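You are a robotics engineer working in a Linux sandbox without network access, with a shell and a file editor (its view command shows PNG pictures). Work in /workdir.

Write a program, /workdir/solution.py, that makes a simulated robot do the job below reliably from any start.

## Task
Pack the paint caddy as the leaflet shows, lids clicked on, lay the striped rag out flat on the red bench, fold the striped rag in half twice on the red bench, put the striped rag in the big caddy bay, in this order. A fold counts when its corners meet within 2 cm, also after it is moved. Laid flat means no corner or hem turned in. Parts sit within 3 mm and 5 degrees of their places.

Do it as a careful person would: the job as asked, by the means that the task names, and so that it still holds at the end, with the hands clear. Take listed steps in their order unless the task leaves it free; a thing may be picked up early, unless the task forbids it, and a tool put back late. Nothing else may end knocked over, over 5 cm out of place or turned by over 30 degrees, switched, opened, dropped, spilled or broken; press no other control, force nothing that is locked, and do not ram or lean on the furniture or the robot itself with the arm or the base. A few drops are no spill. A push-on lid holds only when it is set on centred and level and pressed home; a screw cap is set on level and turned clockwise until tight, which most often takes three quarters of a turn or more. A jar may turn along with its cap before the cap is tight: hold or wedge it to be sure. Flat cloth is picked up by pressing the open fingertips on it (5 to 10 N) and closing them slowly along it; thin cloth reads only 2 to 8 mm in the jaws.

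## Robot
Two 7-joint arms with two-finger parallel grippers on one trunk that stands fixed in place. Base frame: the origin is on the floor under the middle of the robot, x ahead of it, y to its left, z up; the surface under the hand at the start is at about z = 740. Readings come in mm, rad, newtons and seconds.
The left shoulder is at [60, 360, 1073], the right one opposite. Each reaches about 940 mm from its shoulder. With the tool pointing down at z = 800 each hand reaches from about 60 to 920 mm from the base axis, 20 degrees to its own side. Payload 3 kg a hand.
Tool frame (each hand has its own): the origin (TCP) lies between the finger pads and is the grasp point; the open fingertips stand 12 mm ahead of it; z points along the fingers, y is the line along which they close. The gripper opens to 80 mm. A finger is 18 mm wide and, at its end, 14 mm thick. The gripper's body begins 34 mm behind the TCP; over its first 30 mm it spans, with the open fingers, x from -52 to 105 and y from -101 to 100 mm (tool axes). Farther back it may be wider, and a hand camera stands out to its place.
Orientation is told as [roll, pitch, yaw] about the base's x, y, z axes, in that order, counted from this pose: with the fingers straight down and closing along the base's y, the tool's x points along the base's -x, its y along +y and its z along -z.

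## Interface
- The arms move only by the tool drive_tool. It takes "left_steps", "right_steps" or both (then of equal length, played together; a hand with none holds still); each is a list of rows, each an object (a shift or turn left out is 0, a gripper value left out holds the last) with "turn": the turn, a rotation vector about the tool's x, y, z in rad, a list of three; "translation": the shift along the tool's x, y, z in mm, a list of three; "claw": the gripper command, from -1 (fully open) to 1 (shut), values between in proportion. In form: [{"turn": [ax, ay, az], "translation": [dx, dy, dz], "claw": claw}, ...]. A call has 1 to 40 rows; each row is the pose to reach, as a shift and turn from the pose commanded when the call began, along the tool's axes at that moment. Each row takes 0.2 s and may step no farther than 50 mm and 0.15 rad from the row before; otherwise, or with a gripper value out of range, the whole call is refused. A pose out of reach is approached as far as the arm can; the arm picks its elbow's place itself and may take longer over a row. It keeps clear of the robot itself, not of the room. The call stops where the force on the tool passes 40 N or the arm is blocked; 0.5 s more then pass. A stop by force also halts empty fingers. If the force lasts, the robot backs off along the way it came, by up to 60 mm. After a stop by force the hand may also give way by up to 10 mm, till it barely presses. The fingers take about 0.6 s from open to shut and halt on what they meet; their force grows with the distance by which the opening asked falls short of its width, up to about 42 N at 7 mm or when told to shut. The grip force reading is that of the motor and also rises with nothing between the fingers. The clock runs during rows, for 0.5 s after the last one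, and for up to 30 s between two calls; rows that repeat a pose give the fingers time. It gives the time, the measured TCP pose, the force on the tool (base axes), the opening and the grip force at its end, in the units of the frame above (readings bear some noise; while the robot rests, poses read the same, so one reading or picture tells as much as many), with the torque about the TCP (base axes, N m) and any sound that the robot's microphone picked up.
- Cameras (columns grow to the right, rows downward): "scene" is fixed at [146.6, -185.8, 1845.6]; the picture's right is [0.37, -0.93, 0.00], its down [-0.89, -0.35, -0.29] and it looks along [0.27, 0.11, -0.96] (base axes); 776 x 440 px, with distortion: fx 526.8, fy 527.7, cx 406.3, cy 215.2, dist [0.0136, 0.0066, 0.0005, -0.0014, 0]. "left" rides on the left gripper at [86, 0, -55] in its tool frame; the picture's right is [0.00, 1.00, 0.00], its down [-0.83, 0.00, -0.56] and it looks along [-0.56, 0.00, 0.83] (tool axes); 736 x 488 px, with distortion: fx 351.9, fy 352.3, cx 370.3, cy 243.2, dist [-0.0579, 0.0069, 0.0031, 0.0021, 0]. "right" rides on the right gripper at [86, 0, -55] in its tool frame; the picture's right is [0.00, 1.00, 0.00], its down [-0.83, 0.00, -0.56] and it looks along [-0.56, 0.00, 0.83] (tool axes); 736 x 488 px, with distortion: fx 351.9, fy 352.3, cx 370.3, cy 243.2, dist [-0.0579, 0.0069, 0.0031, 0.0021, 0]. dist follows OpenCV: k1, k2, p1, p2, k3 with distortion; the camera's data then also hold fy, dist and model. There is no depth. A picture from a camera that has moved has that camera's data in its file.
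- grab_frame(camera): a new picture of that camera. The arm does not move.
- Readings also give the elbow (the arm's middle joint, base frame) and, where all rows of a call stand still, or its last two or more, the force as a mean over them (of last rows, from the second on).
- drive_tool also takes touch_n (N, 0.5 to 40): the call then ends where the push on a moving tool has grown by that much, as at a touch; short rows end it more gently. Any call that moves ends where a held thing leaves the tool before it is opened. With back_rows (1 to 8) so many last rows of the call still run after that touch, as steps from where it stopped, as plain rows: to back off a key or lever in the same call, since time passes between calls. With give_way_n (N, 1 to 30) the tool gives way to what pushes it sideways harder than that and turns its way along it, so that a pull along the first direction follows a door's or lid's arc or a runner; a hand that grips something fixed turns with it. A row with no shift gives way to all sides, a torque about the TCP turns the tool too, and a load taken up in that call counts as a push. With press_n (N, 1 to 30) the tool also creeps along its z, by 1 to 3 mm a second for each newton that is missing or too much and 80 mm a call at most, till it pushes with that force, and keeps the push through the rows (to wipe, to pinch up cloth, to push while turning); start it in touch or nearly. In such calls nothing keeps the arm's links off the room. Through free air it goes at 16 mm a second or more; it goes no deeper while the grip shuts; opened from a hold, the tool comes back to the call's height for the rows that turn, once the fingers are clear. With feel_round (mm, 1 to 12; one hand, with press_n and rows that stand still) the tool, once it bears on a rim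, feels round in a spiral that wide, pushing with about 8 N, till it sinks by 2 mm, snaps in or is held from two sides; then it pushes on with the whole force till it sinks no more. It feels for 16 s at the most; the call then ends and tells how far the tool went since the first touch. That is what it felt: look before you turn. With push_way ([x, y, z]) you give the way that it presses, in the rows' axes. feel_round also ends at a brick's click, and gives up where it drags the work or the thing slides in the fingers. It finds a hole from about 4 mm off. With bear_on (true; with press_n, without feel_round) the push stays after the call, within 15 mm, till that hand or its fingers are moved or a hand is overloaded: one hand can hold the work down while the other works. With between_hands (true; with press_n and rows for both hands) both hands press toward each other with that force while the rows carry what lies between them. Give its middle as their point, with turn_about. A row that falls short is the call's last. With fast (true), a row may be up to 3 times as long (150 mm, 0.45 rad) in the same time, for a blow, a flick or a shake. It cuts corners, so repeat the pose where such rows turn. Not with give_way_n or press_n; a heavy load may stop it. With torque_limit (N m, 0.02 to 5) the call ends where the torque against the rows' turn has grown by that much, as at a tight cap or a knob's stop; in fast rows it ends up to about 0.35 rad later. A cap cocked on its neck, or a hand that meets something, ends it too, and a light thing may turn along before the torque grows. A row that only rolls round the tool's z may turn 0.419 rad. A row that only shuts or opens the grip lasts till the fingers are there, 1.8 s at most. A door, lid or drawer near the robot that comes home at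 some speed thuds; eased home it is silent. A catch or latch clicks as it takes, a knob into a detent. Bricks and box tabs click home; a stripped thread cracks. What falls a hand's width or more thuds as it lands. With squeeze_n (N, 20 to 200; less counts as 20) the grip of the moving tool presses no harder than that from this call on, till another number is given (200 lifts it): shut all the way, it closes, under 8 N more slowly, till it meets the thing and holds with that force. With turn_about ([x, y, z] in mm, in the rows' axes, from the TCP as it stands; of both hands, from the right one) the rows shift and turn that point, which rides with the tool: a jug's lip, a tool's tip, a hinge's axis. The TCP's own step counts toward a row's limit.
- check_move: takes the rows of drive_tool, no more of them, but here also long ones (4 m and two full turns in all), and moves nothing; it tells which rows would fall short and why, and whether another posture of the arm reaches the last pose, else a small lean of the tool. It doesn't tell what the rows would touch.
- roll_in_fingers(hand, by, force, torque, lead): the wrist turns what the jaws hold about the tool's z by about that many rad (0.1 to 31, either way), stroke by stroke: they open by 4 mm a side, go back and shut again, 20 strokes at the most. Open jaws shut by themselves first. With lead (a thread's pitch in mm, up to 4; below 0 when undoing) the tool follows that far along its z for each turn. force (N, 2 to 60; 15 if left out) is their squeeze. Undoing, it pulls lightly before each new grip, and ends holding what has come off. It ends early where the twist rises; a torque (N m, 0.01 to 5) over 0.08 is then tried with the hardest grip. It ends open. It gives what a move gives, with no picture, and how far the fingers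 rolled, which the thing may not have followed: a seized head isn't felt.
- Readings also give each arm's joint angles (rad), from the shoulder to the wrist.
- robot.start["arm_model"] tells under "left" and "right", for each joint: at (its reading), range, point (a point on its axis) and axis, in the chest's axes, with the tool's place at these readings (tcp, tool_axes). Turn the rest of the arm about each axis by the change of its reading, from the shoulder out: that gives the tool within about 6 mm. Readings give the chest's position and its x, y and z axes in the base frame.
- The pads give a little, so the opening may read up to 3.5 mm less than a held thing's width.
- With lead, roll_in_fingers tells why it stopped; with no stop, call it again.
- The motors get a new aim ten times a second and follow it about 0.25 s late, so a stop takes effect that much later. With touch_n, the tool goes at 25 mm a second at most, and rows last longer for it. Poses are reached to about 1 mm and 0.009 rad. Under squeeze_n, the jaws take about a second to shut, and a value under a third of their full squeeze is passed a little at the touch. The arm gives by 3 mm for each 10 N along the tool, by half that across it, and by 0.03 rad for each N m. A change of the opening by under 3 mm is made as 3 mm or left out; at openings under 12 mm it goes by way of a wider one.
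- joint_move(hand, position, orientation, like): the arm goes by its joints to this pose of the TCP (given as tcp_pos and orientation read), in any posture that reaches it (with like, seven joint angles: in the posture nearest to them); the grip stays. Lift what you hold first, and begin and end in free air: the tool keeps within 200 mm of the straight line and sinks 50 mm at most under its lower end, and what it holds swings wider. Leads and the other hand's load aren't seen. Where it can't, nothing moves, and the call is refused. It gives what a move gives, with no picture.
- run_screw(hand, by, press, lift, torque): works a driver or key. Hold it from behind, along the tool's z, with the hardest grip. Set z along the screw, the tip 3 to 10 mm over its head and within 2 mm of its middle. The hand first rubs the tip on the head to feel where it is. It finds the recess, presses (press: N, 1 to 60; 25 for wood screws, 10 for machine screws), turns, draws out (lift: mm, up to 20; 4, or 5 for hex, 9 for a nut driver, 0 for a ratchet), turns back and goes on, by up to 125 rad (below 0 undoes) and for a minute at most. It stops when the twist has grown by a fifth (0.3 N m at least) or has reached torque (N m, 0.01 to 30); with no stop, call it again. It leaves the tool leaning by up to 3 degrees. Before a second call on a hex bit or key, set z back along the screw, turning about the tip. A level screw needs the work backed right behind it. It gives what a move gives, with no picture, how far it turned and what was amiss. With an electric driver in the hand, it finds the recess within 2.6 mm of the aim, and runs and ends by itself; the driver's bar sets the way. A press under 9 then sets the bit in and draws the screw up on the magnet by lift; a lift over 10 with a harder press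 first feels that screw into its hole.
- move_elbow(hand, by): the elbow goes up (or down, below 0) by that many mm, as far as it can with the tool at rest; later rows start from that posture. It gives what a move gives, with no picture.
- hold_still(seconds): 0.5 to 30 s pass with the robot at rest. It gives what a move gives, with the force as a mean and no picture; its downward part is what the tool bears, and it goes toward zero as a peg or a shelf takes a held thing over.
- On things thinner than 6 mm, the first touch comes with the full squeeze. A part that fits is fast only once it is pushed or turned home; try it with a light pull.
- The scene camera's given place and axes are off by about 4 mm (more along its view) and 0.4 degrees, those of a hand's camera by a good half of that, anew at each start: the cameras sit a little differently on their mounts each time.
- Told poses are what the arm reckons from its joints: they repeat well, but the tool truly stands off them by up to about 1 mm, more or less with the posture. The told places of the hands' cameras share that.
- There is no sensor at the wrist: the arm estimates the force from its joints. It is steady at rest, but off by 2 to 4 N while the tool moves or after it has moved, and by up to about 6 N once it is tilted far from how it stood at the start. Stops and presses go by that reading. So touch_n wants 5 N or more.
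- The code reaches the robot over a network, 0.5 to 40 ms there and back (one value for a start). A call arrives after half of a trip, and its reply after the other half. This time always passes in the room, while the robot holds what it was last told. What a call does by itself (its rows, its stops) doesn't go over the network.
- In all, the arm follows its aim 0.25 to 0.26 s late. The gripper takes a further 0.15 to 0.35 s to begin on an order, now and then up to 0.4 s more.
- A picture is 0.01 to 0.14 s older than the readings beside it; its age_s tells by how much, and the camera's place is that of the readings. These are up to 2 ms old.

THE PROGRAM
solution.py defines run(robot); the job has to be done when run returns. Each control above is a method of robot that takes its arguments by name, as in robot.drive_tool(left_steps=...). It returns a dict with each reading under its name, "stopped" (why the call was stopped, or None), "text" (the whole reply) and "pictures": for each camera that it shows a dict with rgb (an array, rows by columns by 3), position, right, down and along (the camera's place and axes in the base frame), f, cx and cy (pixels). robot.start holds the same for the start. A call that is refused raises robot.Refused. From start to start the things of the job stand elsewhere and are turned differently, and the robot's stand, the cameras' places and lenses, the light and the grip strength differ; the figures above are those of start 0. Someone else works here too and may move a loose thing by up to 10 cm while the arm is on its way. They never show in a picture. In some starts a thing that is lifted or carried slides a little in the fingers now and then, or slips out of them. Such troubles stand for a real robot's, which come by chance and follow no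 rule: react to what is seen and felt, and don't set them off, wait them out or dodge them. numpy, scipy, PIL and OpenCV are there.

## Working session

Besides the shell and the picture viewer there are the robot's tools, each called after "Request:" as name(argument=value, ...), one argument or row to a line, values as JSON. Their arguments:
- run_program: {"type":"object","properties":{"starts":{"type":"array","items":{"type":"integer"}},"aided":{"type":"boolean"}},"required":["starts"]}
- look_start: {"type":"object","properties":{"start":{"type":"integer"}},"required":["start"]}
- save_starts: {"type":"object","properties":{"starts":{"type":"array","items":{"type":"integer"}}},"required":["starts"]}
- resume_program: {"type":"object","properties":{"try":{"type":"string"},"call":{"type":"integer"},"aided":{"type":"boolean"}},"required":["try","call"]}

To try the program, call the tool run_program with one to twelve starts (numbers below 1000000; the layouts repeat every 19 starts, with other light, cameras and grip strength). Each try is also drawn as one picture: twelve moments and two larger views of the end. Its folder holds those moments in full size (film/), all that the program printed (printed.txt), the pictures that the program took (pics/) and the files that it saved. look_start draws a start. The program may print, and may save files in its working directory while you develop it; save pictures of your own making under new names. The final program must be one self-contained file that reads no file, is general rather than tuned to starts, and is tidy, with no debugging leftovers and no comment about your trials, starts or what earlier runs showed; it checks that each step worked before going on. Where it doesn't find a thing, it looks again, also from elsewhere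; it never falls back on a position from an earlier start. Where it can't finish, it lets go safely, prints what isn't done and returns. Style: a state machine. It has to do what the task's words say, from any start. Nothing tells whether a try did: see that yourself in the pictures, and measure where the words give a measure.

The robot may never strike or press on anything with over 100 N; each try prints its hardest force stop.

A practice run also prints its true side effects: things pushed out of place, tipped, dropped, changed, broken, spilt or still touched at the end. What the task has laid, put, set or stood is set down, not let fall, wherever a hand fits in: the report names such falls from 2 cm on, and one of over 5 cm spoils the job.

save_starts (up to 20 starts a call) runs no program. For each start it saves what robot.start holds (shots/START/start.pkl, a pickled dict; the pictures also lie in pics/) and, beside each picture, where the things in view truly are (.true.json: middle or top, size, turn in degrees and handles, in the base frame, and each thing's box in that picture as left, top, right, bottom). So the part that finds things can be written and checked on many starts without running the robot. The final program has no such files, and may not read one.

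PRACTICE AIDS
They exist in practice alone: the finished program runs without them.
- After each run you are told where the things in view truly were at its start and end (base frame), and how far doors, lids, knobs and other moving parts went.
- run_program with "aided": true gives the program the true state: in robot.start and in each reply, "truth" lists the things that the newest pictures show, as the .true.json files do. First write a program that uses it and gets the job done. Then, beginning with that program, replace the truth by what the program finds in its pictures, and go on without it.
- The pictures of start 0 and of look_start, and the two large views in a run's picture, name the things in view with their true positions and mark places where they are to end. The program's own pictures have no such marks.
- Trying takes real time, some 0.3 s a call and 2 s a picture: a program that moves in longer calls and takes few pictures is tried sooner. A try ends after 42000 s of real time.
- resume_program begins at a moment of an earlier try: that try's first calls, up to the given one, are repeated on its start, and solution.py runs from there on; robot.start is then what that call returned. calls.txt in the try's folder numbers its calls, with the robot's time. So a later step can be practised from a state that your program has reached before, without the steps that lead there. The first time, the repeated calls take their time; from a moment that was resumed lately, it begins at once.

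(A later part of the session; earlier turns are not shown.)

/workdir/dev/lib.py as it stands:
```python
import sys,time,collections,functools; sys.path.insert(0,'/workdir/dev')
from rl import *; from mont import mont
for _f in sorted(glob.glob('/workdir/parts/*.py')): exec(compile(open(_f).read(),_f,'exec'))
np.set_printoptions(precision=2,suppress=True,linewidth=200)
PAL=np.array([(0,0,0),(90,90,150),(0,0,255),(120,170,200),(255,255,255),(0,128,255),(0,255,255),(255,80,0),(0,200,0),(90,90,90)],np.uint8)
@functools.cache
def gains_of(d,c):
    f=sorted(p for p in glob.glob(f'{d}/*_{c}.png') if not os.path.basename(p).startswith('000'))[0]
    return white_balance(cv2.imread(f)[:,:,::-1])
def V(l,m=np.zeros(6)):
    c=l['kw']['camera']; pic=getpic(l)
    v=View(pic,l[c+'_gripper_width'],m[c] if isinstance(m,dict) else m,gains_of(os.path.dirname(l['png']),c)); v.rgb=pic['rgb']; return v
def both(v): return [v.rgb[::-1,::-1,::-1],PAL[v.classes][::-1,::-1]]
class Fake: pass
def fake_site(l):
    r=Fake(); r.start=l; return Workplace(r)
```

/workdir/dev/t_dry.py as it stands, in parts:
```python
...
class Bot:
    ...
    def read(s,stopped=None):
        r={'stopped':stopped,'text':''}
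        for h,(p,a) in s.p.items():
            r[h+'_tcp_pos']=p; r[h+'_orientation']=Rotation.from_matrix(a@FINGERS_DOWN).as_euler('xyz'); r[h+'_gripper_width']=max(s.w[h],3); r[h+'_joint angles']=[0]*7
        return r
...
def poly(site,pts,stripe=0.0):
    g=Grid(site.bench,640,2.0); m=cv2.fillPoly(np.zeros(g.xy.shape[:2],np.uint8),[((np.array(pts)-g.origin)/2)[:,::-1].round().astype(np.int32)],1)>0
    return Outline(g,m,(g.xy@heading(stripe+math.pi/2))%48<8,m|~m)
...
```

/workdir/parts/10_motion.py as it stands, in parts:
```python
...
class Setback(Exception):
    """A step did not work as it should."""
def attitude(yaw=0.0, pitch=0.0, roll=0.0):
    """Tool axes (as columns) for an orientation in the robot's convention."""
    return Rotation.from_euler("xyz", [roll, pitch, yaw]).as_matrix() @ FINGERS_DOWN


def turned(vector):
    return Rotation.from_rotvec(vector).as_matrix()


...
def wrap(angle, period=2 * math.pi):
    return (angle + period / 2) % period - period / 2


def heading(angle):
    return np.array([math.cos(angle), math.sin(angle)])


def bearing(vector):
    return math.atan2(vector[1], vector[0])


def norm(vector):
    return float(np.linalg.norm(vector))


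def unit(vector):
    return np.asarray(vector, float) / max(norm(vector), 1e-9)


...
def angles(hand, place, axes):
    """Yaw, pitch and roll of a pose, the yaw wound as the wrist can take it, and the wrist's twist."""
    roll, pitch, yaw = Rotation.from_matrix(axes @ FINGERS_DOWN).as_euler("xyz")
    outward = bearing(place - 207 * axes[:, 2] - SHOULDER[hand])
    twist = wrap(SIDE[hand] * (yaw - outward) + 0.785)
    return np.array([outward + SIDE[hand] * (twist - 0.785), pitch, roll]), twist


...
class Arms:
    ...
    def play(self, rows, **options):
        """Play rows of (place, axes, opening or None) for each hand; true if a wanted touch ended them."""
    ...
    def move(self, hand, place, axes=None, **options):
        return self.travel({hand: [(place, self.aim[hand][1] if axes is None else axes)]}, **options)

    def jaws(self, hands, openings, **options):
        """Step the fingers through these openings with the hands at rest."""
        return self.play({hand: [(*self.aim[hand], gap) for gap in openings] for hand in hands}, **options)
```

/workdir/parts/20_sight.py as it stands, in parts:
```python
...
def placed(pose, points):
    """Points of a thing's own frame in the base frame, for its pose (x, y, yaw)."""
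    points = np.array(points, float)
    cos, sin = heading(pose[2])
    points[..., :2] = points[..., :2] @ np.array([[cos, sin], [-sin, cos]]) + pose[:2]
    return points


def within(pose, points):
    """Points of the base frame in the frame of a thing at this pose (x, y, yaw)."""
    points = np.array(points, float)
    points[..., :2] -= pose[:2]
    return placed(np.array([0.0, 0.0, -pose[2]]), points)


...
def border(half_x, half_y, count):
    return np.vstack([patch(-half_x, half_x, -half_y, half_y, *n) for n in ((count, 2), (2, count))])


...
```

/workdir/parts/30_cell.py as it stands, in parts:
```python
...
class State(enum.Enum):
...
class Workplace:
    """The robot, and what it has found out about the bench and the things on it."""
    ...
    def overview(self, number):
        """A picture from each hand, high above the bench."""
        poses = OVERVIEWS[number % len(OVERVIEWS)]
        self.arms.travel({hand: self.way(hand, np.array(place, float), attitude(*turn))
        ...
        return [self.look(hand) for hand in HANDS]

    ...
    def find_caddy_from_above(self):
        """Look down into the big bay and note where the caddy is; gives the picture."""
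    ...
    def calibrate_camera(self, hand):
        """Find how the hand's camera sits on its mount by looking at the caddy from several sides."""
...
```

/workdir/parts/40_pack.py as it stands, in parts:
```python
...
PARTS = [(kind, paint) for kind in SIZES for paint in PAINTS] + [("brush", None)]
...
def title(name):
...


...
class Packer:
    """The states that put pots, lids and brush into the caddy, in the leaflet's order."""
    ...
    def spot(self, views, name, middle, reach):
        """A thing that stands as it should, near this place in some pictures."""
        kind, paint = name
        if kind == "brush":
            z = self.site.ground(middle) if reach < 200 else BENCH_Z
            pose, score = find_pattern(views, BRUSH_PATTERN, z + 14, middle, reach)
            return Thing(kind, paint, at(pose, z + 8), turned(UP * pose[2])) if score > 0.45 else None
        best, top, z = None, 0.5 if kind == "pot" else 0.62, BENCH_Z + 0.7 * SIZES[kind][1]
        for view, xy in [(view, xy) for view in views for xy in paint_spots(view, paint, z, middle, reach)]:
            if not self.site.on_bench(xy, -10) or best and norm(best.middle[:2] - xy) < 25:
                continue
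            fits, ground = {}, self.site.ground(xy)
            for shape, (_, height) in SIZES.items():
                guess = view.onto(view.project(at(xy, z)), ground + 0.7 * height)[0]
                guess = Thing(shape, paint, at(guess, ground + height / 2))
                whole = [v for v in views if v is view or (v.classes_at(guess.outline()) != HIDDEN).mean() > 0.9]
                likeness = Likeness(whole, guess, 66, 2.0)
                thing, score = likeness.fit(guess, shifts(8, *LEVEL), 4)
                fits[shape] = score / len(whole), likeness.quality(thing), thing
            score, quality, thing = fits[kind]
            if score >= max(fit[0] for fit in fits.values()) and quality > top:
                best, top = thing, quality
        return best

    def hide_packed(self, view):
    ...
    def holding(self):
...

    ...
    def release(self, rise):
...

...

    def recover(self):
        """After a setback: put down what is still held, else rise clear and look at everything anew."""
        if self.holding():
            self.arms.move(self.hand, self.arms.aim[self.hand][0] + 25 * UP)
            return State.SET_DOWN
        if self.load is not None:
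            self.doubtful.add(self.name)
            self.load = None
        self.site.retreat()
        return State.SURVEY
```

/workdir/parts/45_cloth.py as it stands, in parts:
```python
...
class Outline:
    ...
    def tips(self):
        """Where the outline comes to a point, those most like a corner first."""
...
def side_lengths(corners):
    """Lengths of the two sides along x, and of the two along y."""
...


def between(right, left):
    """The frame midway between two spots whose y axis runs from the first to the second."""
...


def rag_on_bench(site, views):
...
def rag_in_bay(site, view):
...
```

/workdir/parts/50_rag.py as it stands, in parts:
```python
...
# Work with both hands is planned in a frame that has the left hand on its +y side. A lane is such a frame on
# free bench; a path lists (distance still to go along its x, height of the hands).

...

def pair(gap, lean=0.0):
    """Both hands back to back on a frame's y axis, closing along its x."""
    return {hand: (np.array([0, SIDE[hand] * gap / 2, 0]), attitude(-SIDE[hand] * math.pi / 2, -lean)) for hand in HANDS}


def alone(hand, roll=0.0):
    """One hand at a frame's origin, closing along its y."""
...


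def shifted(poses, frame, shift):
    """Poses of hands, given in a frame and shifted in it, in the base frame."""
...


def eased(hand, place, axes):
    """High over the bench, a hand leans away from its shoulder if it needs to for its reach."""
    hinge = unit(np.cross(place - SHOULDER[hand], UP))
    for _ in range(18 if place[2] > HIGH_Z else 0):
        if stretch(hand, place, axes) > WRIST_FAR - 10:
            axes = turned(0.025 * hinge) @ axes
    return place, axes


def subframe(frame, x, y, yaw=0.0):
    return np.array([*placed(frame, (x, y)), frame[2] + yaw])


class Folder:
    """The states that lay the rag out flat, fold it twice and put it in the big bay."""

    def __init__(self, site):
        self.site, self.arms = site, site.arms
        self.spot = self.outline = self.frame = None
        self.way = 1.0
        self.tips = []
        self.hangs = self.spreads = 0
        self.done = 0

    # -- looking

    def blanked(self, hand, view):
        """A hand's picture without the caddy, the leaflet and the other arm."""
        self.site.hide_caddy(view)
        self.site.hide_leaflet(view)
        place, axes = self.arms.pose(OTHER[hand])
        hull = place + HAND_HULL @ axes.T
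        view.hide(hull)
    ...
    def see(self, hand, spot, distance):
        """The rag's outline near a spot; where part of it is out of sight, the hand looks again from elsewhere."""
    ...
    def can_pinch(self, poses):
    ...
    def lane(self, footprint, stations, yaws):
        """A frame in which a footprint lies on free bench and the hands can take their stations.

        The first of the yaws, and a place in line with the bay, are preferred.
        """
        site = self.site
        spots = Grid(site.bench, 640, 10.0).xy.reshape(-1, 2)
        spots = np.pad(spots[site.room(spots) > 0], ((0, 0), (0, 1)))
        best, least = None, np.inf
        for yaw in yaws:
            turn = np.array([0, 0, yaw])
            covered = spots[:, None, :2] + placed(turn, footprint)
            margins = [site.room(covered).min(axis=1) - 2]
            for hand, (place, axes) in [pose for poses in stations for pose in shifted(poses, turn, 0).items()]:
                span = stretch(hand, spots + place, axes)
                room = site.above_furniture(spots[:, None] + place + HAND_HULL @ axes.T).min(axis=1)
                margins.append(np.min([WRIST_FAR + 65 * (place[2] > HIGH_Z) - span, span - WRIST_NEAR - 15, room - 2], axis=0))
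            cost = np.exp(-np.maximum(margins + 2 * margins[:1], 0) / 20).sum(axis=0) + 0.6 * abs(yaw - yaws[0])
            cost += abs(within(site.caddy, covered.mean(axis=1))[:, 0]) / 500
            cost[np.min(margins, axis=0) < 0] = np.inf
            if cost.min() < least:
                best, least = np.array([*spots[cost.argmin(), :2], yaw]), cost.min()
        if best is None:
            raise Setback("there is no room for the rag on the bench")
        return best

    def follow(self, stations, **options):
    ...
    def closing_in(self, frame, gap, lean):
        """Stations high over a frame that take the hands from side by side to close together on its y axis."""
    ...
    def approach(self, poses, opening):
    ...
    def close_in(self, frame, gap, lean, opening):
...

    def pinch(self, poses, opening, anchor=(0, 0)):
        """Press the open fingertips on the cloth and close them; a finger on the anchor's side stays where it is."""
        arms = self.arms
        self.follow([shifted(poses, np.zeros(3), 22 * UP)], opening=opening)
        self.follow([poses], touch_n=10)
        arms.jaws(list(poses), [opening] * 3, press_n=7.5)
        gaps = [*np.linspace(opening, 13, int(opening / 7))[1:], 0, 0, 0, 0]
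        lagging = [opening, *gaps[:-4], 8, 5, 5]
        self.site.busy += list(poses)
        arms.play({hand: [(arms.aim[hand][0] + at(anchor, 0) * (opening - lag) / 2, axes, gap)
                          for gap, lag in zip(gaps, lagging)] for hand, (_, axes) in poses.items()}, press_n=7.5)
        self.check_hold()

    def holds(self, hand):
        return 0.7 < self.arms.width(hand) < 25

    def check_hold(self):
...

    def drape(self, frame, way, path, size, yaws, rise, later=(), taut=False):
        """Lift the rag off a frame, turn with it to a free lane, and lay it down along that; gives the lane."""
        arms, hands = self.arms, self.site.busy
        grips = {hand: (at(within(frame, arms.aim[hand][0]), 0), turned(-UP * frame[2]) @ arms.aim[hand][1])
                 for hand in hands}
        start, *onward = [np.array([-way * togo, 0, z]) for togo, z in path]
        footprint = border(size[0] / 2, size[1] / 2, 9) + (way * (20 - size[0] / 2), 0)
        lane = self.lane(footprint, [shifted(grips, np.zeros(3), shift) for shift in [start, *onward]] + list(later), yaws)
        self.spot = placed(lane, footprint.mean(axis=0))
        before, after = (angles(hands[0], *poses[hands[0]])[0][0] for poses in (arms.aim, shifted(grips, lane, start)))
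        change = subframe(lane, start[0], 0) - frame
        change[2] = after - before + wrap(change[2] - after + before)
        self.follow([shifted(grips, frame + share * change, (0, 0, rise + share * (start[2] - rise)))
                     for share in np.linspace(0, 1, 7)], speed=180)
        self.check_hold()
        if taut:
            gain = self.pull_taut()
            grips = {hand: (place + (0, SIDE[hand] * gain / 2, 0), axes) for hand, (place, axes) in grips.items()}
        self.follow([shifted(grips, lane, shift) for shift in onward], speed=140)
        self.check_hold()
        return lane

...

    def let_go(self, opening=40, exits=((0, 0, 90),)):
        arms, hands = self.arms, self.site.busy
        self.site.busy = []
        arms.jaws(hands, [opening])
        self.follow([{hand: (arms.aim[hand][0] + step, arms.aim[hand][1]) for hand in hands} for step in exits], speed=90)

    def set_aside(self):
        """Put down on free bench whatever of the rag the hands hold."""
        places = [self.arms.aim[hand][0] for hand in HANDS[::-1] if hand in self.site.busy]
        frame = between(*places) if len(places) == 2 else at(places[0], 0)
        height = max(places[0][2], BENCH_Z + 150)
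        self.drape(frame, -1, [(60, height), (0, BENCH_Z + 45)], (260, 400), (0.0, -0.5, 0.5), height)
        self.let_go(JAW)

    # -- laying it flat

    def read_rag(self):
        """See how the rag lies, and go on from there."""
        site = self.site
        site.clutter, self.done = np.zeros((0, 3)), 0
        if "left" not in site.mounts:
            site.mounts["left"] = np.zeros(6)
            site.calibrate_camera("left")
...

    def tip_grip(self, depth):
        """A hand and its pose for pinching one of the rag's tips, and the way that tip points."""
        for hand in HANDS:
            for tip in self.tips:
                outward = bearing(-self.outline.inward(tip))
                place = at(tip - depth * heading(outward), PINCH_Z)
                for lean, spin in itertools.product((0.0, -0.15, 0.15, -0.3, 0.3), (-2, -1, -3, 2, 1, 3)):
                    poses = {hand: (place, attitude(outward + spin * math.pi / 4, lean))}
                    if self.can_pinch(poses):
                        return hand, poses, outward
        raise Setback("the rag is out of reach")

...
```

```bash
cd /workdir; cp parts/50_rag.py dev/50_rag_023.py.txt
python3 - <<'E'
p='parts/50_rag.py'; s=open(p).read()
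def cut(a,b): 
    i=s.index(a); j=s.index(b,i); return s[i:j]
def rep(a,b,new):
    global s
    i=s.index(a); j=s.index(b,i) if b else len(s); s=s[:i]+new+s[j:]
rep('# free bench; a path lists','def pair','''# free bench; a path lists (distance still to go along its x, height of the hands, roll of the hands).

PINCH_Z, HIGH_Z, CLEAR_Z = BENCH_Z + 19, BENCH_Z + 140, BENCH_Z + 290
PINCH_FORCE = 8.0
TRAIL_PATH = [(550, 1255, 0), (490, 1230, 0), (90, 830, 0), (0, 800, 0)]
SPAN_PATH = [(300, 1020, 0), (280, 990, 0), (80, 800, 0), (0, 765, 0)]
HALVE_PATH = [(275, 965, 0), (205, 930, 0), (25, 785, 0), (0, 765, 0)]
QUARTER_PATH = [(195, 890, 0), (130, 860, 0), (20, 783, 0), (0, 767, 0)]
# Into the bay: (y in the caddy's frame, height, roll of the hand).
STOW_PATH = [(289, 762, 0.0), (239, 790, -0.25), (184, 815, -0.45), (114, 815, -0.45), (60, 790, -0.25), (15, 774, -0.3)]
CORNER_GRIP = np.array([16.0, 13.0])
FOLDED_SIZES = [(RAG_SHORT, RAG_LONG + 3), (RAG_LONG / 2 + 6, RAG_SHORT + 3), (RAG_LONG / 2 + 6, RAG_SHORT / 2 + 3)]
FOLDED_SLACK = [14, 18, 18]
QUARTER_HANDS, QUARTER_OPENING = 2, 70.0
STOW_GRIP, STOW_OPENING, STOW_ANCHOR = 8.0, 44.0, 1.0


''')
rep('def subframe','class Folder','''def subframe(frame, x, y, yaw=0.0):
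    return np.array([*placed(frame, (x, y)), frame[2] + yaw])


def widened(grips, gain):
    return {hand: (place + (0, SIDE[hand] * gain / 2, 0), axes) for hand, (place, axes) in grips.items()}


def along(grips, lane, way, path):
    """The stations of hands that follow a path on a lane, this way along its x."""
    return [shifted({hand: (place, turned([0, way * roll, 0]) @ axes) for hand, (place, axes) in grips.items()},
                    lane, (-way * togo, 0, z)) for togo, z, roll in path]


''')
rep('        self.spot = self.outline = self.frame','    # -- looking','''        self.spot = self.outline = self.corners = self.yaw = None
        self.way, self.edge = 1.0, RAG_LONG
        self.tips = []
        self.held_at = np.zeros(2)
        self.hangs = self.short_hangs = self.spreads = self.folds = self.done = 0

''')
s=s.replace('''        if best is None:
            raise Setback("there is no room for the rag on the bench")
        return best
''','''        return best
''').replace('''and the hands can take their stations.

''','''and the hands can take their stations, or None.

''')
rep('    def pinch(','    def holds','''    def pinch(self, poses, opening, anchor=(0, 0)):
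        """Press the open fingertips on the cloth and close them; a finger on the anchor's side stays where it is."""
        arms = self.arms
        self.follow([shifted(poses, np.zeros(3), 22 * UP)], opening=opening)
        self.follow([poses], touch_n=10)
        arms.jaws(list(poses), [opening] * 3, press_n=PINCH_FORCE)
        gaps = [opening] * 3 + [*np.linspace(opening, 13, int(opening / 6)), 0, 0, 0, 0]
        lagging = [opening, *gaps[:-4], 6, 6, 6]
        self.site.busy += list(poses)
        arms.play({hand: [(arms.aim[hand][0] + at(anchor, 0) * (opening - lag) / 2, axes, gap)
                          for gap, lag in zip(gaps if any(anchor) else gaps[:-2], lagging)]
                   for hand, (_, axes) in poses.items()}, press_n=PINCH_FORCE)
        self.check_hold()

''')
rep('    def drape(','    def let_go','''    def drape(self, frame, ways, path, size, yaws, rise, later=lambda way: [], span=None):
        """Lift the rag off a frame, turn with it to a free lane, and lay it down along that; gives the lane.

        The lane also suits the stations of later work. With a span, the hands draw the held edge taut first.
        """
        arms, hands = self.arms, self.site.busy
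        grips = {hand: (at(within(frame, arms.aim[hand][0]), 0), turned(-UP * frame[2]) @ arms.aim[hand][1])
                 for hand in hands}
        slack = span - norm(grips["left"][0] - grips["right"][0]) if span else 0.0
        for way in ways:
            footprint = border(size[0] / 2, size[1] / 2, 9) + (way * (20 - size[0] / 2), 0)
            lane = self.lane(footprint, along(widened(grips, slack), np.zeros(3), way, path) + later(way), yaws)
            if lane is not None:
                break
        else:
            raise Setback("there is no room for the rag on the bench")
        self.spot, self.held_at = placed(lane, footprint.mean(axis=0)), lane[:2]
        start = along(grips, lane, way, path)[0]
        before, after = (angles(hands[0], *poses[hands[0]])[0][0] for poses in (arms.aim, start))
        change = subframe(lane, -way * path[0][0], 0) - frame
        change[2] = after - before + wrap(change[2] - after + before)
        self.follow([shifted(grips, frame + share * change, (0, 0, rise + share * (path[0][1] - rise)))
                     for share in np.arange(6) / 6] + [start], speed=180)
        self.check_hold()
        if span:
            grips = widened(grips, self.pull_taut(slack))
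        self.follow(along(grips, lane, way, path[1:]), speed=140)
        self.check_hold()
        return lane

    def pull_taut(self, slack):
        """Draw the hands apart till the edge between them is straight; tells by how much."""
        arms = self.arms
        before = arms.aim["left"][0] - arms.aim["right"][0]

        def spread(by, **options):
            return self.follow([{hand: (place + SIDE[hand] * unit(before) * by / 2, axes)
                                 for hand, (place, axes) in arms.aim.items()}], **options)

        spread(-8)
        if not spread(max(slack, 0) + 42, speed=10, touch_n=5):
            raise Setback("the rag's edge does not come taut")
        spread(-6)
        return max(norm(arms.aim["left"][0] - arms.aim["right"][0]) - norm(before), 0.0)

''')
s=s.replace("self.drape(frame, -1, [(60, height), (0, BENCH_Z + 45)], (260, 400), (0.0, -0.5, 0.5), height)",
            "self.drape(frame, [-1], [(60, height, 0), (0, BENCH_Z + 45, 0)], (260, 400), (0.0, -0.5, 0.5), height)")
s=s.replace("height = max(places[0][2], BENCH_Z + 150)","height = max(places[0][2], BENCH_Z + 240)")
rep('    # -- laying it flat','    def tip_grip','''    # -- seeing how far the work has come

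    def read_rag(self):
        """See how the rag lies, and go on from there."""
        site = self.site
        site.clutter = np.zeros((0, 3))
        if "left" not in site.mounts:
            site.mounts["left"] = np.zeros(6)
            site.calibrate_camera("left")
        if self.spot is None:
            if self.hangs and self.part_in_bay() is not None:
                return State.CHECK_BAY
            views = [self.blanked(hand, view) for hand, view in zip(HANDS, site.overview(self.hangs + 1))]
            self.spot = rag_on_bench(site, views).middle
        self.see("left", self.spot, (470, 340, 290)[self.folds])
        if self.is_neat():
            self.done = self.folds + 1
            return (State.FOLD_ONCE, State.FOLD_TWICE, State.STOW_RAG)[self.folds]
        self.done = self.folds = 0
        if self.spreads < 4 and self.outline.area > 0.7 * RAG_LONG * RAG_SHORT and self.take_edge():
            return State.SPREAD_RAG
        self.tips = []
        return State.HANG_RAG

    def is_neat(self):
        """Whether the outline is the oblong that the folds made so far should give."""
        self.corners = self.outline.corners(self.yaw if self.folds else None)
        size = np.array(FOLDED_SIZES[self.folds])
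        return (abs(side_lengths(self.corners) - size[:, None]).max() < FOLDED_SLACK[self.folds]
                and self.outline.gaps(self.corners).max() < 16 and self.outline.area > 0.93 * size.prod())

    def part_in_bay(self):
        """Look into the big bay; gives the middle of what lies in it of the rag, if anything does."""
        site = self.site
        view = site.find_caddy_from_above()
        try:
            self.outline = rag_in_bay(site, view)
        except Setback:
            return None
        cells = self.outline.grid.xy
        inside = self.outline.mask & (abs(within(site.caddy, cells) - BAY_MIDDLE) < BAY_HALF).all(axis=-1)
        depth = ndimage.distance_transform_edt(inside) * self.outline.grid.cell
        return cells[depth > 0.9 * depth.max()].mean(axis=0) if depth.max() > 20 else None

    # -- laying it flat

    def take_edge(self):
        """Pinch both corners of an edge that lies open, other than the one last held; false if there is none."""
        corners = self.outline.corners()
        gaps, choices = self.outline.gaps(corners), []
        for side, length in enumerate((RAG_LONG, RAG_SHORT) * 2):
            ends = sorted((side - 1, side), key=lambda end: corners[end] @ (0.3, 1))
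            frame, gap = between(*corners[ends]), norm(corners[side] - corners[side - 1])
            way = -math.copysign(1, within(frame, self.outline.middle)[0])
            poses = shifted(pair(gap - 2 * CORNER_GRIP[1]), frame, (-way * CORNER_GRIP[0], 0, PINCH_Z))
            if (abs(gap - length) < 18 and gaps[ends].max() < 16 and norm(frame[:2] - self.held_at) > 80
                    and frame[2] < 0.9 and self.can_pinch(poses)):
                choices.append((gaps[ends].max() - length / 20, way, length, poses))
        if choices:
            _, self.way, self.edge, poses = min(choices, key=lambda choice: choice[0])
            self.approach(poses, 40)
            self.pinch(poses, 40)
        return bool(choices)

''')
rep('    def tip_grip','    def recover','''    def tip_grip(self, tips, depth):
        """A hand and its pose for pinching the rag this far from one of its tips, and the way that tip points."""
        for hand in HANDS:
            for tip in tips:
                outward = bearing(-self.outline.inward(tip))
                place = at(tip - depth * heading(outward), PINCH_Z)
                for lean, spin in itertools.product((0.0, -0.15, 0.15, -0.3, 0.3), (-2, -1, -3, 2, 1, 3)):
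                    poses = {hand: (place, attitude(outward + spin * math.pi / 4, lean))}
                    if self.can_pinch(poses):
                        return hand, poses, outward
        raise Setback("the rag is out of reach")

    def hang_rag(self):
        """Lift the rag and trail it onto the bench: what hangs lowest, and lies last, is a corner.

        A heap is taken with a wide pinch and a known corner with a narrow one. Where layers cling together,
        so that the rag hangs short, a narrow pinch well inside takes the top one alone.
        """
        site, arms = self.site, self.arms
        self.hangs, self.spreads = self.hangs + 1, 0
        depth, opening = (85, 40) if self.short_hangs % 3 == 2 else (19, 40) if len(self.tips) else (55, 60)
        hand, poses, outward = self.tip_grip([*self.tips, *np.roll(self.outline.tips(), -(self.hangs // 3), axis=0)], depth)
        place, axes = poses[hand]
        site.go(hand, place + 100 * UP, axes, opening=opening)
        self.pinch(poses, opening)
        if hand == "right":
            self.set_aside()
            return State.READ_RAG
        facing = np.clip(wrap(bearing(axes[:, 1]) - outward + 0.8) - 0.8, -2.6, 0.9)
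        frame = at(place, bearing(axes[:, 1]) - facing)
        tail = {h: (np.array([-450, 0, PINCH_Z]), attitude(-math.pi / 2 * (h == "left"))) for h in HANDS}
        lane = self.drape(frame, [1], TRAIL_PATH, (500, 200), np.radians([90, 75, 105, 60, 120]), BENCH_Z + 170,
                          lambda way: [tail])
        outline = self.see("right", placed(lane, (-370, 0)), 380)
        self.tips = outline.points[[within(lane, outline.points)[:, 0].argmin()]]
        if norm(self.tips[0] - lane[:2]) > 375:
            self.short_hangs = 0
            return State.SPAN_RAG
        self.short_hangs += 1
        arms.move(hand, at(arms.aim[hand][0], BENCH_Z + 40))
        self.let_go(JAW)
        return State.HANG_RAG

    def next_corner(self, held):
        """The corner at the other end of an edge that begins in the right hand, and that edge's length."""
        outline = self.outline
        for length, slant in ((RAG_LONG, 0.0), (RAG_SHORT, math.pi / 2)):
            for tip in outline.tips():
                stripes = outline.stripes(tip + 30 * outline.inward(tip), 45)
                if (-100 < norm(tip - held) - length < 10
                        and abs(wrap(bearing(stripes) - bearing(tip - held) - slant, math.pi)) < 0.25
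                        and norm(tip - self.held_at) > 100):
                    return tip, length
        raise Setback("the rag's next corner is not to be seen")

    def span_rag(self):
        """Hold the rag by two opposite corners and lay it down: the other two then point away from the hands."""
        arms, outline, tip = self.arms, self.outline, self.tips[0]
        axis = unit(arms.aim["left"][0][:2] - tip)
        stripes = outline.stripes(tip + 50 * axis, 70)
        way = math.copysign(1, wrap(bearing(stripes) - bearing(axis), math.pi))
        inward = outline.inward(tip)
        poses = {"right": (at(tip + 20 * inward, PINCH_Z), attitude(bearing(inward) + way * 0.7))}
        if not self.can_pinch(poses):
            arms.move("left", at(arms.aim["left"][0], BENCH_Z + 40))
            self.let_go(JAW)
            return State.HANG_RAG
        self.approach(poses, 40)
        self.pinch(poses, 40)
        frame = between(arms.aim["right"][0], arms.aim["left"][0])
        peak = {"left": (np.array([-way * 225, 105, PINCH_Z]), attitude(way * 0.6 - math.pi / 2))}
        lane = self.drape(frame, [way], SPAN_PATH, (250, 500), np.radians([0, 12, -12, 24, -24, -36]), BENCH_Z + 200,
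                          lambda _: [peak])
        held, self.held_at = arms.aim["right"][0][:2], arms.aim["left"][0][:2]
        self.site.busy = ["left"]
        self.let_go(60)
        self.site.busy = ["right"]
        self.see("left", held + 370 * heading(lane[2] + math.pi / 2 + way * 0.5), 330)
        corner, self.edge = self.next_corner(held)
        grip = (way * CORNER_GRIP[0], norm(corner - held) / 2 - CORNER_GRIP[1], PINCH_Z)
        poses = shifted({"left": pair(0)["left"]}, between(held, corner), grip)
        if not self.can_pinch(poses):
            raise Setback("the rag's next corner is out of reach")
        self.approach(poses, 40)
        self.pinch(poses, 40)
        self.way = -way
        return State.SPREAD_RAG

    def spread_rag(self):
        """Held by the two corners of an edge, the rag hangs open and can be laid out."""
        self.spreads += 1
        depth, lengthwise = RAG_LONG + RAG_SHORT - self.edge, self.edge == RAG_SHORT

        def halving(way):
            middle = np.array([way * (20 - depth / 2), 0, 0 if lengthwise else -math.pi / 2])
            return self.closing_in(middle, 250, 0.1) + [shifted(pair(250, 0.1), middle, (0, 0, PINCH_Z))]

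        path = [(depth + 48, BENCH_Z + depth + 13, 0), (depth - 2, BENCH_Z + depth - 17, 0), (70, 800, 0), (0, 762, 0)]
        yaws = np.radians([-15, 0, -30, -45, -60] if lengthwise else [6, 0, -6, 14, 22, 30])
        self.drape(between(self.arms.aim["right"][0], self.arms.aim["left"][0]), [self.way, -self.way], path,
                   (depth + 10, self.edge), yaws, BENCH_Z + 220, halving, self.edge - 2 * CORNER_GRIP[1] - 8)
        self.let_go()
        return State.READ_RAG

    # -- folding it and putting it away

    def fold_once(self):
        """Lift the rag by its short middle line, so that its halves hang together, and lay it down so."""
        frame = between(self.corners[[0, 3]].mean(axis=0), self.corners[[1, 2]].mean(axis=0))
        frame[2] = wrap(frame[2] + 0.35, math.pi) - 0.35
        for gap, lean in ((250, 0.1), (190, 0.25)):
            poses = shifted(pair(gap, lean), frame, (0, 0, PINCH_Z + 1))
            if self.can_pinch(poses):
                break
        else:
            self.tips = self.outline.tips()
            return State.SPREAD_RAG if self.take_edge() else State.HANG_RAG
        self.close_in(frame, gap, lean, 54)
        self.pinch(poses, 54)
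        middle = np.array([RAG_LONG / 4 - 20, 0, -math.pi / 2])
        lane = self.drape(frame, [-1], HALVE_PATH, (RAG_LONG / 2 + 10, RAG_SHORT), np.radians([0, -7, 7, -14, 14, -21]),
                          HALVE_PATH[0][1], lambda way: [shifted(pair(140, 0.3), middle, (0, 0, PINCH_Z))])
        self.folds, self.yaw = 1, lane[2]
        self.let_go_onward(-heading(lane[2]))
        return State.READ_RAG

    def let_go_onward(self, way):
        """Open the fingers and leave in this direction, which lays the pinched ridge flat."""
        self.let_go(40, [at(20 * way, 10), at(32 * way, 40), at(32 * way, 90)])

    def fold_twice(self):
        """Lift the halved rag by its middle line in the same way, and lay it down with its crease toward the bay."""
        frame = between(self.corners[[0, 3]].mean(axis=0), self.corners[[1, 2]].mean(axis=0))
        if QUARTER_HANDS == 2:
            poses = shifted(pair(140, 0.3), frame, (0, 5, PINCH_Z + 3))
            self.close_in(frame, 140, 0.3, QUARTER_OPENING)
        else:
            poses = shifted({"right": pair(0)["right"]}, frame, (0, 10, PINCH_Z + 3))
            self.site.go("right", poses["right"][0] + 90 * UP, poses["right"][1], opening=QUARTER_OPENING)
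        self.pinch(poses, QUARTER_OPENING)
        yaws = self.site.caddy[2] - math.pi / 2 + np.radians([0, 6, 12, 18, 26])
        stowing = {"right": (np.array([20, 0, PINCH_Z - 18]), pair(0)["right"][1])}
        lane = self.drape(frame, [1], QUARTER_PATH, (RAG_SHORT / 2 + 10, RAG_LONG / 2 + 10), yaws, QUARTER_PATH[0][1],
                          lambda way: [stowing])
        self.folds, self.yaw = 2, lane[2] + math.pi / 2
        self.let_go_onward(heading(lane[2]))
        if QUARTER_HANDS == 2:
            self.follow(self.closing_in(lane, 140, 0.3)[::-1])
        return State.READ_RAG

    def stow_rag(self):
        """Draw the folded rag by its crease over the caddy's side, so that its layers never hang free."""
        site, arms = self.site, self.arms
        frame = at(self.corners[:2].mean(axis=0), bearing(self.corners[1] - self.corners[0]))
        site.find_caddy_from_above()
        poses = shifted(alone("right"), frame, (0, STOW_GRIP, PINCH_Z + 3))
        self.approach(poses, STOW_OPENING)
        self.pinch(poses, STOW_OPENING, STOW_ANCHOR * heading(frame[2] + math.pi / 2))
        place, axes = arms.aim["right"]
        start = within(site.caddy, place)[1]
        self.follow([{"right": (at(place, STOW_PATH[0][1]), axes)}]
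                    + [shifted(alone("right", roll), site.caddy, (0, y, z)) for y, z, roll in STOW_PATH if y < start - 20],
                    speed=70)
        self.check_hold()
        onward = at(heading(site.caddy[2] - math.pi / 2), 0)
        arms.move("right", arms.aim["right"][0] + 4 * onward - 9 * UP, touch_n=8)
        self.let_go(26, [3 * onward + 15 * UP, 10 * onward + 50 * UP])
        return State.CHECK_BAY

    def check_bay(self):
        """The rag has to lie within the bay, folded as it was; else it is taken out to be done again."""
        site = self.site
        middle, self.yaw = self.part_in_bay(), site.caddy[2]
        if middle is None:
            raise Setback("the rag is not in the big bay")
        if (self.folds == 2 and self.is_neat()
                and (abs(within(site.caddy, self.outline.points) - BAY_MIDDLE) < BAY_HALF + 6).all()):
            self.done = 4
            return State.DONE
        self.done = self.folds = 0
        spot = BAY_MIDDLE + np.clip(within(site.caddy, middle) - BAY_MIDDLE, (-90, 0), (90, 40))
        poses = shifted(alone("right"), site.caddy, at(spot, CADDY_FLOOR + 22))
        self.approach(poses, 60)
        self.pinch(poses, 60)
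        self.arms.move("right", self.arms.aim["right"][0] + 300 * UP, speed=120)
        self.set_aside()
        return State.READ_RAG

''')
open(p,'w').write(s)
E
cat > parts/90_main.py <<'E'


# ---------------------------------------------------------------- the job

RAG_STEPS = ("laid out flat", "folded once", "folded twice", "in the big bay")
MOST_SETBACKS, MOST_STEPS = 24, 160


def run_states(robot, steps, state):
    """Go from state to state till one is reached that is not among these steps."""
    setbacks = 0
    for _ in range(MOST_STEPS):
        if state not in steps:
            return state
        try:
            state = steps[state]()
        except (Setback, robot.Refused) as trouble:
            print(f"Setback in {state.name}: {trouble}")
            setbacks += 1
            state = State.RECOVER if setbacks < MOST_SETBACKS else State.GIVE_UP
    return State.GIVE_UP


def give_up(robot, packer, folder):
    """Put down what is held, take the hands away and tell what is left undone."""
    for step in (packer.let_go, folder.recover):
        try:
            step()
        except (Setback, robot.Refused) as trouble:
            print(f"Setback while letting go: {trouble}")
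    undone = [f"the {title(name)} is not in its place" for name in PARTS if name not in packer.site.packed]
    undone += [f"the rag is not {step}" for step in RAG_STEPS[folder.done:]]
    print("Not done: " + "; ".join(undone) + ".")


def run(robot):
    site = Workplace(robot)
    packer, folder = Packer(site), Folder(site)
    packing = {State.SURVEY: packer.survey, State.CHOOSE: packer.choose, State.SEARCH: packer.search,
               State.PICK: packer.pick, State.SET_DOWN: packer.set_down, State.SEAT_POT: packer.seat_pot,
               State.FIT_LID: packer.fit_lid, State.LAY_BRUSH: packer.lay_brush, State.TRIM_BRUSH: packer.trim_brush,
               State.CHECK_CADDY: packer.check_caddy, State.RECOVER: packer.recover}
    folding = {State.READ_RAG: folder.read_rag, State.HANG_RAG: folder.hang_rag, State.SPAN_RAG: folder.span_rag,
               State.SPREAD_RAG: folder.spread_rag, State.FOLD_ONCE: folder.fold_once,
               State.FOLD_TWICE: folder.fold_twice, State.STOW_RAG: folder.stow_rag,
               State.CHECK_BAY: folder.check_bay, State.RECOVER: folder.recover}
    state = run_states(robot, packing, State.SURVEY)
    state = run_states(robot, folding, state)
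    if state is State.DONE:
        print("Done: the caddy is packed, and the rag lies folded in its big bay.")
    else:
        give_up(robot, packer, folder)
E
cat >> parts/40_pack.py <<'E'

    def let_go(self):
        """Lower what is still held till it rests on something, and open the fingers."""
        if self.holding():
            self.arms.move(self.hand, at(self.arms.aim[self.hand][0], BENCH_Z), touch_n=6)
            self.release(70)
E
cat dev/t_dry.py
```

```text
from lib import *
import traceback
def layout(s):
    T={}
    for f in glob.glob(f'/workdir/shots/{s}/pics/*.true.json'):
        j=json.load(open(f)); j=j if isinstance(j,list) else j.get('things',j)
        T.update({t['name']:t for t in j})
    return T
class Bot:
    class Refused(Exception): pass
    def __init__(s):
        s.p={h:PARKING[h] for h in HANDS}; s.w={h:80 for h in HANDS}; s.start=s.read(); s.t=0; s.worst={}; s.state=''
    def read(s,stopped=None):
        r={'stopped':stopped,'text':''}
        for h,(p,a) in s.p.items():
            r[h+'_tcp_pos']=p; r[h+'_orientation']=Rotation.from_matrix(a@FINGERS_DOWN).as_euler('xyz'); r[h+'_gripper_width']=max(s.w[h],3); r[h+'_joint angles']=[0]*7
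        return r
    def drive_tool(s,**kw):
        for h in HANDS:
            p,a=s.p[h]
            for st in kw.get(h+'_steps',[]):
                q,b=p+a@st['translation'],a@turned(st['turn'])
                assert norm(q-s.p[h][0])<=50 and norm(turn_between(b,s.p[h][1]))<=.15
                s.p[h]=q,b
                if 'claw' in st: s.w[h]=(1-st['claw'])*40
                for k,v in (('far',stretch(h,q,b)-700),('near',235-stretch(h,q,b)),('twist',100*(abs(angles(h,q,b)[1])-2.7)),('hit',-clearance(q,b,s.w[h],s.obs))):
                    if v>0: s.worst[s.state,h,k]=max(s.worst.get((s.state,h,k),0),round(v))
        s.t+=.5+.2*len(kw.get('left_steps') or kw['right_steps'])
        return s.read('the force on the tool' if kw.get('touch_n')==5 else None)
def poly(site,pts,stripe=0.0):
    g=Grid(site.bench,640,2.0); m=cv2.fillPoly(np.zeros(g.xy.shape[:2],np.uint8),[((np.array(pts)-g.origin)/2)[:,::-1].round().astype(np.int32)],1)>0
    return Outline(g,m,(g.xy@heading(stripe+math.pi/2))%48<8,m|~m)
def dry(s,verbose=False):
    T=layout(s); b=Bot(); site=Workplace(b); f=Folder(site)
    xy=lambda t:np.array(t.get('centre',t.get('top')))[:2]
    cad=xy(next(t for n,t in T.items() if n=='paint caddy')); site.caddy=at(cad,0); site.bench=at(cad+(155,275),0)
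    lf=T.get('leaflet'); site.leaflet=at(xy(lf)-(97,0),0) if lf else site.bench+(30,-200,0)
    site.packed=set(PARTS); site.mounts={h:np.zeros(6) for h in HANDS}; b.obs=site.obstacles()
    rag=T['striped rag']; c=np.array(rag['own_corners'])[:,:2]; f.spot=np.array(rag['centre'][:2])
    site.look=lambda h:None; site.find_caddy_from_above=lambda:site.look_at("right", at(placed(site.caddy, BAY_MIDDLE + (50, 0)), CADDY_FLOOR), 330, attitude(site.caddy[2], 0.5))
    cur=[poly(site,[c[2],c[2]-(280,0),c[2]-(300,60),c[2]-(280,120),c[2]-(40,140),c[2]-(0,90)])]; lanes=[]
    def see(hand,spot,distance):
        site.look_at(hand,at(spot+(0.2*distance,0),740),distance,attitude(0,.5))
        if b.state=='FOLD_TWICE': cur[0]=poly(site,placed(f.frame,[(-107,-3),(107,-3),(107,146),(-107,146)]))
        f.outline=cur[0]; return cur[0]
    f.see=see; dr=f.drape; chir=(-1)**(s//19+s)*CH
    def drape(frame,way,path,*a,**k):
        l=dr(frame,way,path,*a,**k); lanes.append(((l-site.bench)*(1,1,57.3)).round().astype(int).tolist())
        if path is TRAIL_PATH: cur[0]=poly(site,placed(l,[(0,0),(-240,90),(-480,0),(-240,-90)]),l[2]+chir*.6)
        if path is SPAN_PATH: cur[0]=poly(site,placed(l,[(0,255),(-way*230,105),(-way*170,0),(-way*230,-105),(0,-255)]))
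        if path is SPREAD_PATH: cur[0]=poly(site,placed(l,[(way*18,214),(-way*274,214),(-way*274,-214),(way*18,-214)]))
        if path is HALVE_PATH: cur[0]=poly(site,placed(l,[(-12,146),(203,146),(203,-146),(-12,-146)]))
        return l
    f.drape=drape
    st=State.READ_RAG; n=0
    try:
        while st is not State.CHECK_BAY and n<12:
            b.state=st.name; n+=1; st=getattr(f,st.name.lower())()
    except Setback as e: print('  SETBACK',b.state,e)
    print(s,site.bench[:2],(site.leaflet-site.bench)[:2],n,round(b.t),lanes,b.worst)
import lib; lib.print=lambda *a:None; lib.match_pattern=lambda v,p,z,m,*a:(m,1)
for CH in (1,-1):
    for s in map(int,sys.argv[1:] or range(19)): dry(s)
```

```bash
cd /workdir; python3 - <<'E'
p='parts/50_rag.py'; s=open(p).read()
s=s.replace('''    def let_go(self, opening=40, exits=((0, 0, 90),)):
        arms, hands = self.arms, self.site.busy
        self.site.busy = []
''','''    def let_go(self, opening=40, exits=((0, 0, 90),), keep=()):
        arms, hands = self.arms, [hand for hand in self.site.busy if hand not in keep]
        self.site.busy = list(keep)
''').replace('''        self.site.busy = ["left"]
        self.let_go(60)
        self.site.busy = ["right"]
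''','''        self.let_go(60, keep=["right"])
''')
open(p,'w').write(s)
p='dev/t_dry.py'; s=open(p).read()
s=s.replace("""        if b.state=='FOLD_TWICE': cur[0]=poly(site,placed(f.frame,[(-107,-3),(107,-3),(107,146),(-107,146)]))
""","")
i=s.index("    def drape("); j=s.index("        return l\n")
s=s[:i]+'''    def drape(frame,ways,path,size,*a,**k):
        l=dr(frame,ways,path,size,*a,**k); lanes.append(((l-site.caddy)*(1,1,57.3)).round().astype(int).tolist())
        way=-np.sign(within(l,f.spot)[0]); lanes[-1].append(int(way))
        if path is TRAIL_PATH: cur[0]=poly(site,placed(l,[(0,0),(-240,90),(-480,0),(-240,-90)]),l[2]+chir*.6); lanes.pop()
        elif path is SPAN_PATH: cur[0]=poly(site,placed(l,[(0,255),(-way*230,105) if LONG else (-way*100,100),(-way*170,0),(-way*230,-105),(0,-255)]),l[2]+math.pi/2+(way*.6 if LONG else -way*.5)); lanes.pop()
        elif path is HALVE_PATH: cur[0]=poly(site,placed(l,[(-22,146),(196,146),(196,-146),(-22,-146)]))
        elif path is QUARTER_PATH: cur[0]=poly(site,placed(l,[(30,110),(-118,110),(-118,-110),(30,-110)]))
        else: d,e=size[0]-28,size[1]/2; cur[0]=poly(site,placed(l,[(way*18,e),(-way*d,e),(-way*d,-e),(way*18,-e)]))
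'''+s[j:]
s=s.replace("for CH in (1,-1):","for LONG,CH in itertools.product((1,0),(1,-1)):").replace("print(s,site.bench[:2],(site.leaflet-site.bench)[:2],n,round(b.t),lanes,b.worst)","print(LONG,s,site.bench[:2],n,round(b.t),str(lanes).replace(' ',''),' '.join(f'{k[0][:7]}/{k[1][0]}/{k[2]}={v}' for k,v in b.worst.items()))")
open(p,'w').write(s)
E
cd dev; time python3 t_dry.py 0 1 2 5 8 13 15 16
```

```text
1 0 [570. -75.] 10 154 [[-15,595,-6,-1],[25,555,0,-1],[5,455,-90,1]] 
1 1 [620. -25.] 10 153 [[215,545,-6,1],[-25,505,0,-1],[5,415,-90,1]] 
1 2 [620.  25.] 10 152 [[-75,535,-6,-1],[-45,525,-7,-1],[5,395,-90,1]] 
1 5 [720. -25.] 10 153 [[165,505,-6,1],[-95,485,0,-1],[5,395,-90,1]] 
1 8 [770.  75.] 10 152 [[-155,405,0,-1],[-115,375,0,-1],[-15,345,-84,1]] 
1 13 [720.  75.] 10 152 [[115,485,-6,1],[-115,455,0,-1],[-25,365,-90,1]] 
1 15 [770.  75.] 10 152 [[-155,405,0,-1],[-115,375,0,-1],[-15,345,-84,1]] 
1 16 [ 720. -125.] 10 154 [[-125,545,0,-1],[-95,555,0,-1],[5,485,-90,1]] 
1 0 [570. -75.] 10 155 [[265,595,-6,1],[25,555,0,-1],[5,455,-90,1]] 
1 1 [620. -25.] 10 153 [[-55,555,-6,-1],[-25,505,0,-1],[5,415,-90,1]] 
1 2 [620.  25.] 10 152 [[195,535,-6,1],[-45,525,-7,-1],[5,395,-90,1]] 
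1 5 [720. -25.] 10 152 [[-115,445,0,-1],[-95,485,0,-1],[5,395,-90,1]] 
1 8 [770.  75.] 10 152 [[-155,405,0,-1],[-115,375,0,-1],[-15,345,-84,1]] 
1 13 [720.  75.] 10 152 [[-135,425,0,-1],[-115,455,0,-1],[-25,365,-90,1]] 
1 15 [770.  75.] 10 152 [[-155,405,0,-1],[-115,375,0,-1],[-15,345,-84,1]] 
1 16 [ 720. -125.] 10 155 [[155,605,-6,1],[-95,555,0,-1],[5,485,-90,1]] 
0 0 [570. -75.] 10 156 [[-15,755,-60,-1],[25,555,0,-1],[5,455,-90,1]] 
0 1 [620. -25.] 10 154 [[285,445,-15,1],[-25,505,0,-1],[5,415,-90,1]] 
0 2 [620.  25.] 10 154 [[-35,665,-60,-1],[-45,525,-7,-1],[5,395,-90,1]] 
  SETBACK SPREAD_RAG there is no room for the rag on the bench
0 5 [720. -25.] 4 56 [] 
  SETBACK SPREAD_RAG there is no room for the rag on the bench
0 8 [770.  75.] 4 55 [] 
  SETBACK SPREAD_RAG there is no room for the rag on the bench
0 13 [720.  75.] 4 56 [] 
  SETBACK SPREAD_RAG there is no room for the rag on the bench
0 15 [770.  75.] 4 57 [] 
  SETBACK SPREAD_RAG there is no room for the rag on the bench
0 16 [ 720. -125.] 4 55 [] 
0 0 [570. -75.] 10 155 [[305,515,-15,1],[25,555,0,-1],[5,455,-90,1]] 
0 1 [620. -25.] 10 155 [[-35,715,-60,-1],[-25,505,0,-1],[5,415,-90,1]] 
0 2 [620.  25.] 10 154 [[275,435,-30,1],[-45,525,-7,-1],[5,395,-90,1]] 
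  SETBACK SPREAD_RAG there is no room for the rag on the bench
0 5 [720. -25.] 4 55 [] 
  SETBACK SPREAD_RAG there is no room for the rag on the bench
0 8 [770.  75.] 4 57 [] 
  SETBACK SPREAD_RAG there is no room for the rag on the bench
0 13 [720.  75.] 4 54 [] 
  SETBACK SPREAD_RAG there is no room for the rag on the bench
0 15 [770.  75.] 4 55 [] 
  SETBACK SPREAD_RAG there is no room for the rag on the bench
0 16 [ 720. -125.] 4 56 [] 
real	6m19.616s
user	5m29.319s
sys	0m48.716s
```

```bash
cd /workdir; python3 - <<'E'
p='parts/50_rag.py'; s=open(p).read()
s=s.replace('''def eased(hand, place, axes):
    """High over the bench, a hand leans away from its shoulder if it needs to for its reach."""
    hinge = unit(np.cross(place - SHOULDER[hand], UP))
    for _ in range(18 if place[2] > HIGH_Z else 0):
''','''def leeway(place):
    """How far a hand may lean to gain reach; the higher it is, the farther."""
    return 0.95 if place[2] > HIGH_Z + 220 else 0.45 if place[2] > HIGH_Z else 0.0


def eased(hand, place, axes):
    """High over the bench, a hand leans away from its shoulder if it needs to for its reach."""
    hinge = unit(np.cross(place - SHOULDER[hand], UP))
    for _ in range(round(leeway(place) / 0.025)):
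''').replace("WRIST_FAR + 65 * (place[2] > HIGH_Z) - span","WRIST_FAR + 145 * leeway(place) - span").replace("BENCH_Z + 19, BENCH_Z + 140,","BENCH_Z + 19, BENCH_Z + 160,")
s=s.replace("path = [(depth + 48, BENCH_Z + depth + 13, 0), (depth - 2, BENCH_Z + depth - 17, 0), (70, 800, 0), (0, 762, 0)]",
"path = [(0.8 * depth + 106, BENCH_Z + depth + 13, 0), (0.8 * depth + 56, BENCH_Z + depth - 17, 0),\n                (70, 800, 0), (0, 762, 0)]")
open(p,'w').write(s)
E
cd dev; sed -i 's/itertools.product((1,0),(1,-1))/eval(os.environ.get("K","((1,1),(1,-1),(0,1))"))/' t_dry.py; export OMP_NUM_THREADS=1; (K="((0,1),)" python3 t_dry.py 5 8 &  K="((0,-1),)" python3 t_dry.py 13 16; wait)
```

```text
0 5 [720. -25.] 10 154 [[-35,675,-60,-1],[-95,485,0,-1],[-5,365,-90,1]] 
  SETBACK SPREAD_RAG there is no room for the rag on the bench
0 8 [770.  75.] 4 55 [] 
0 13 [720.  75.] 10 152 [[-75,615,-45,-1],[-115,455,0,-1],[5,355,-72,1]] 
0 16 [ 720. -125.] 10 154 [[-155,455,0,-1],[-95,555,0,-1],[-5,455,-90,1]] 
```

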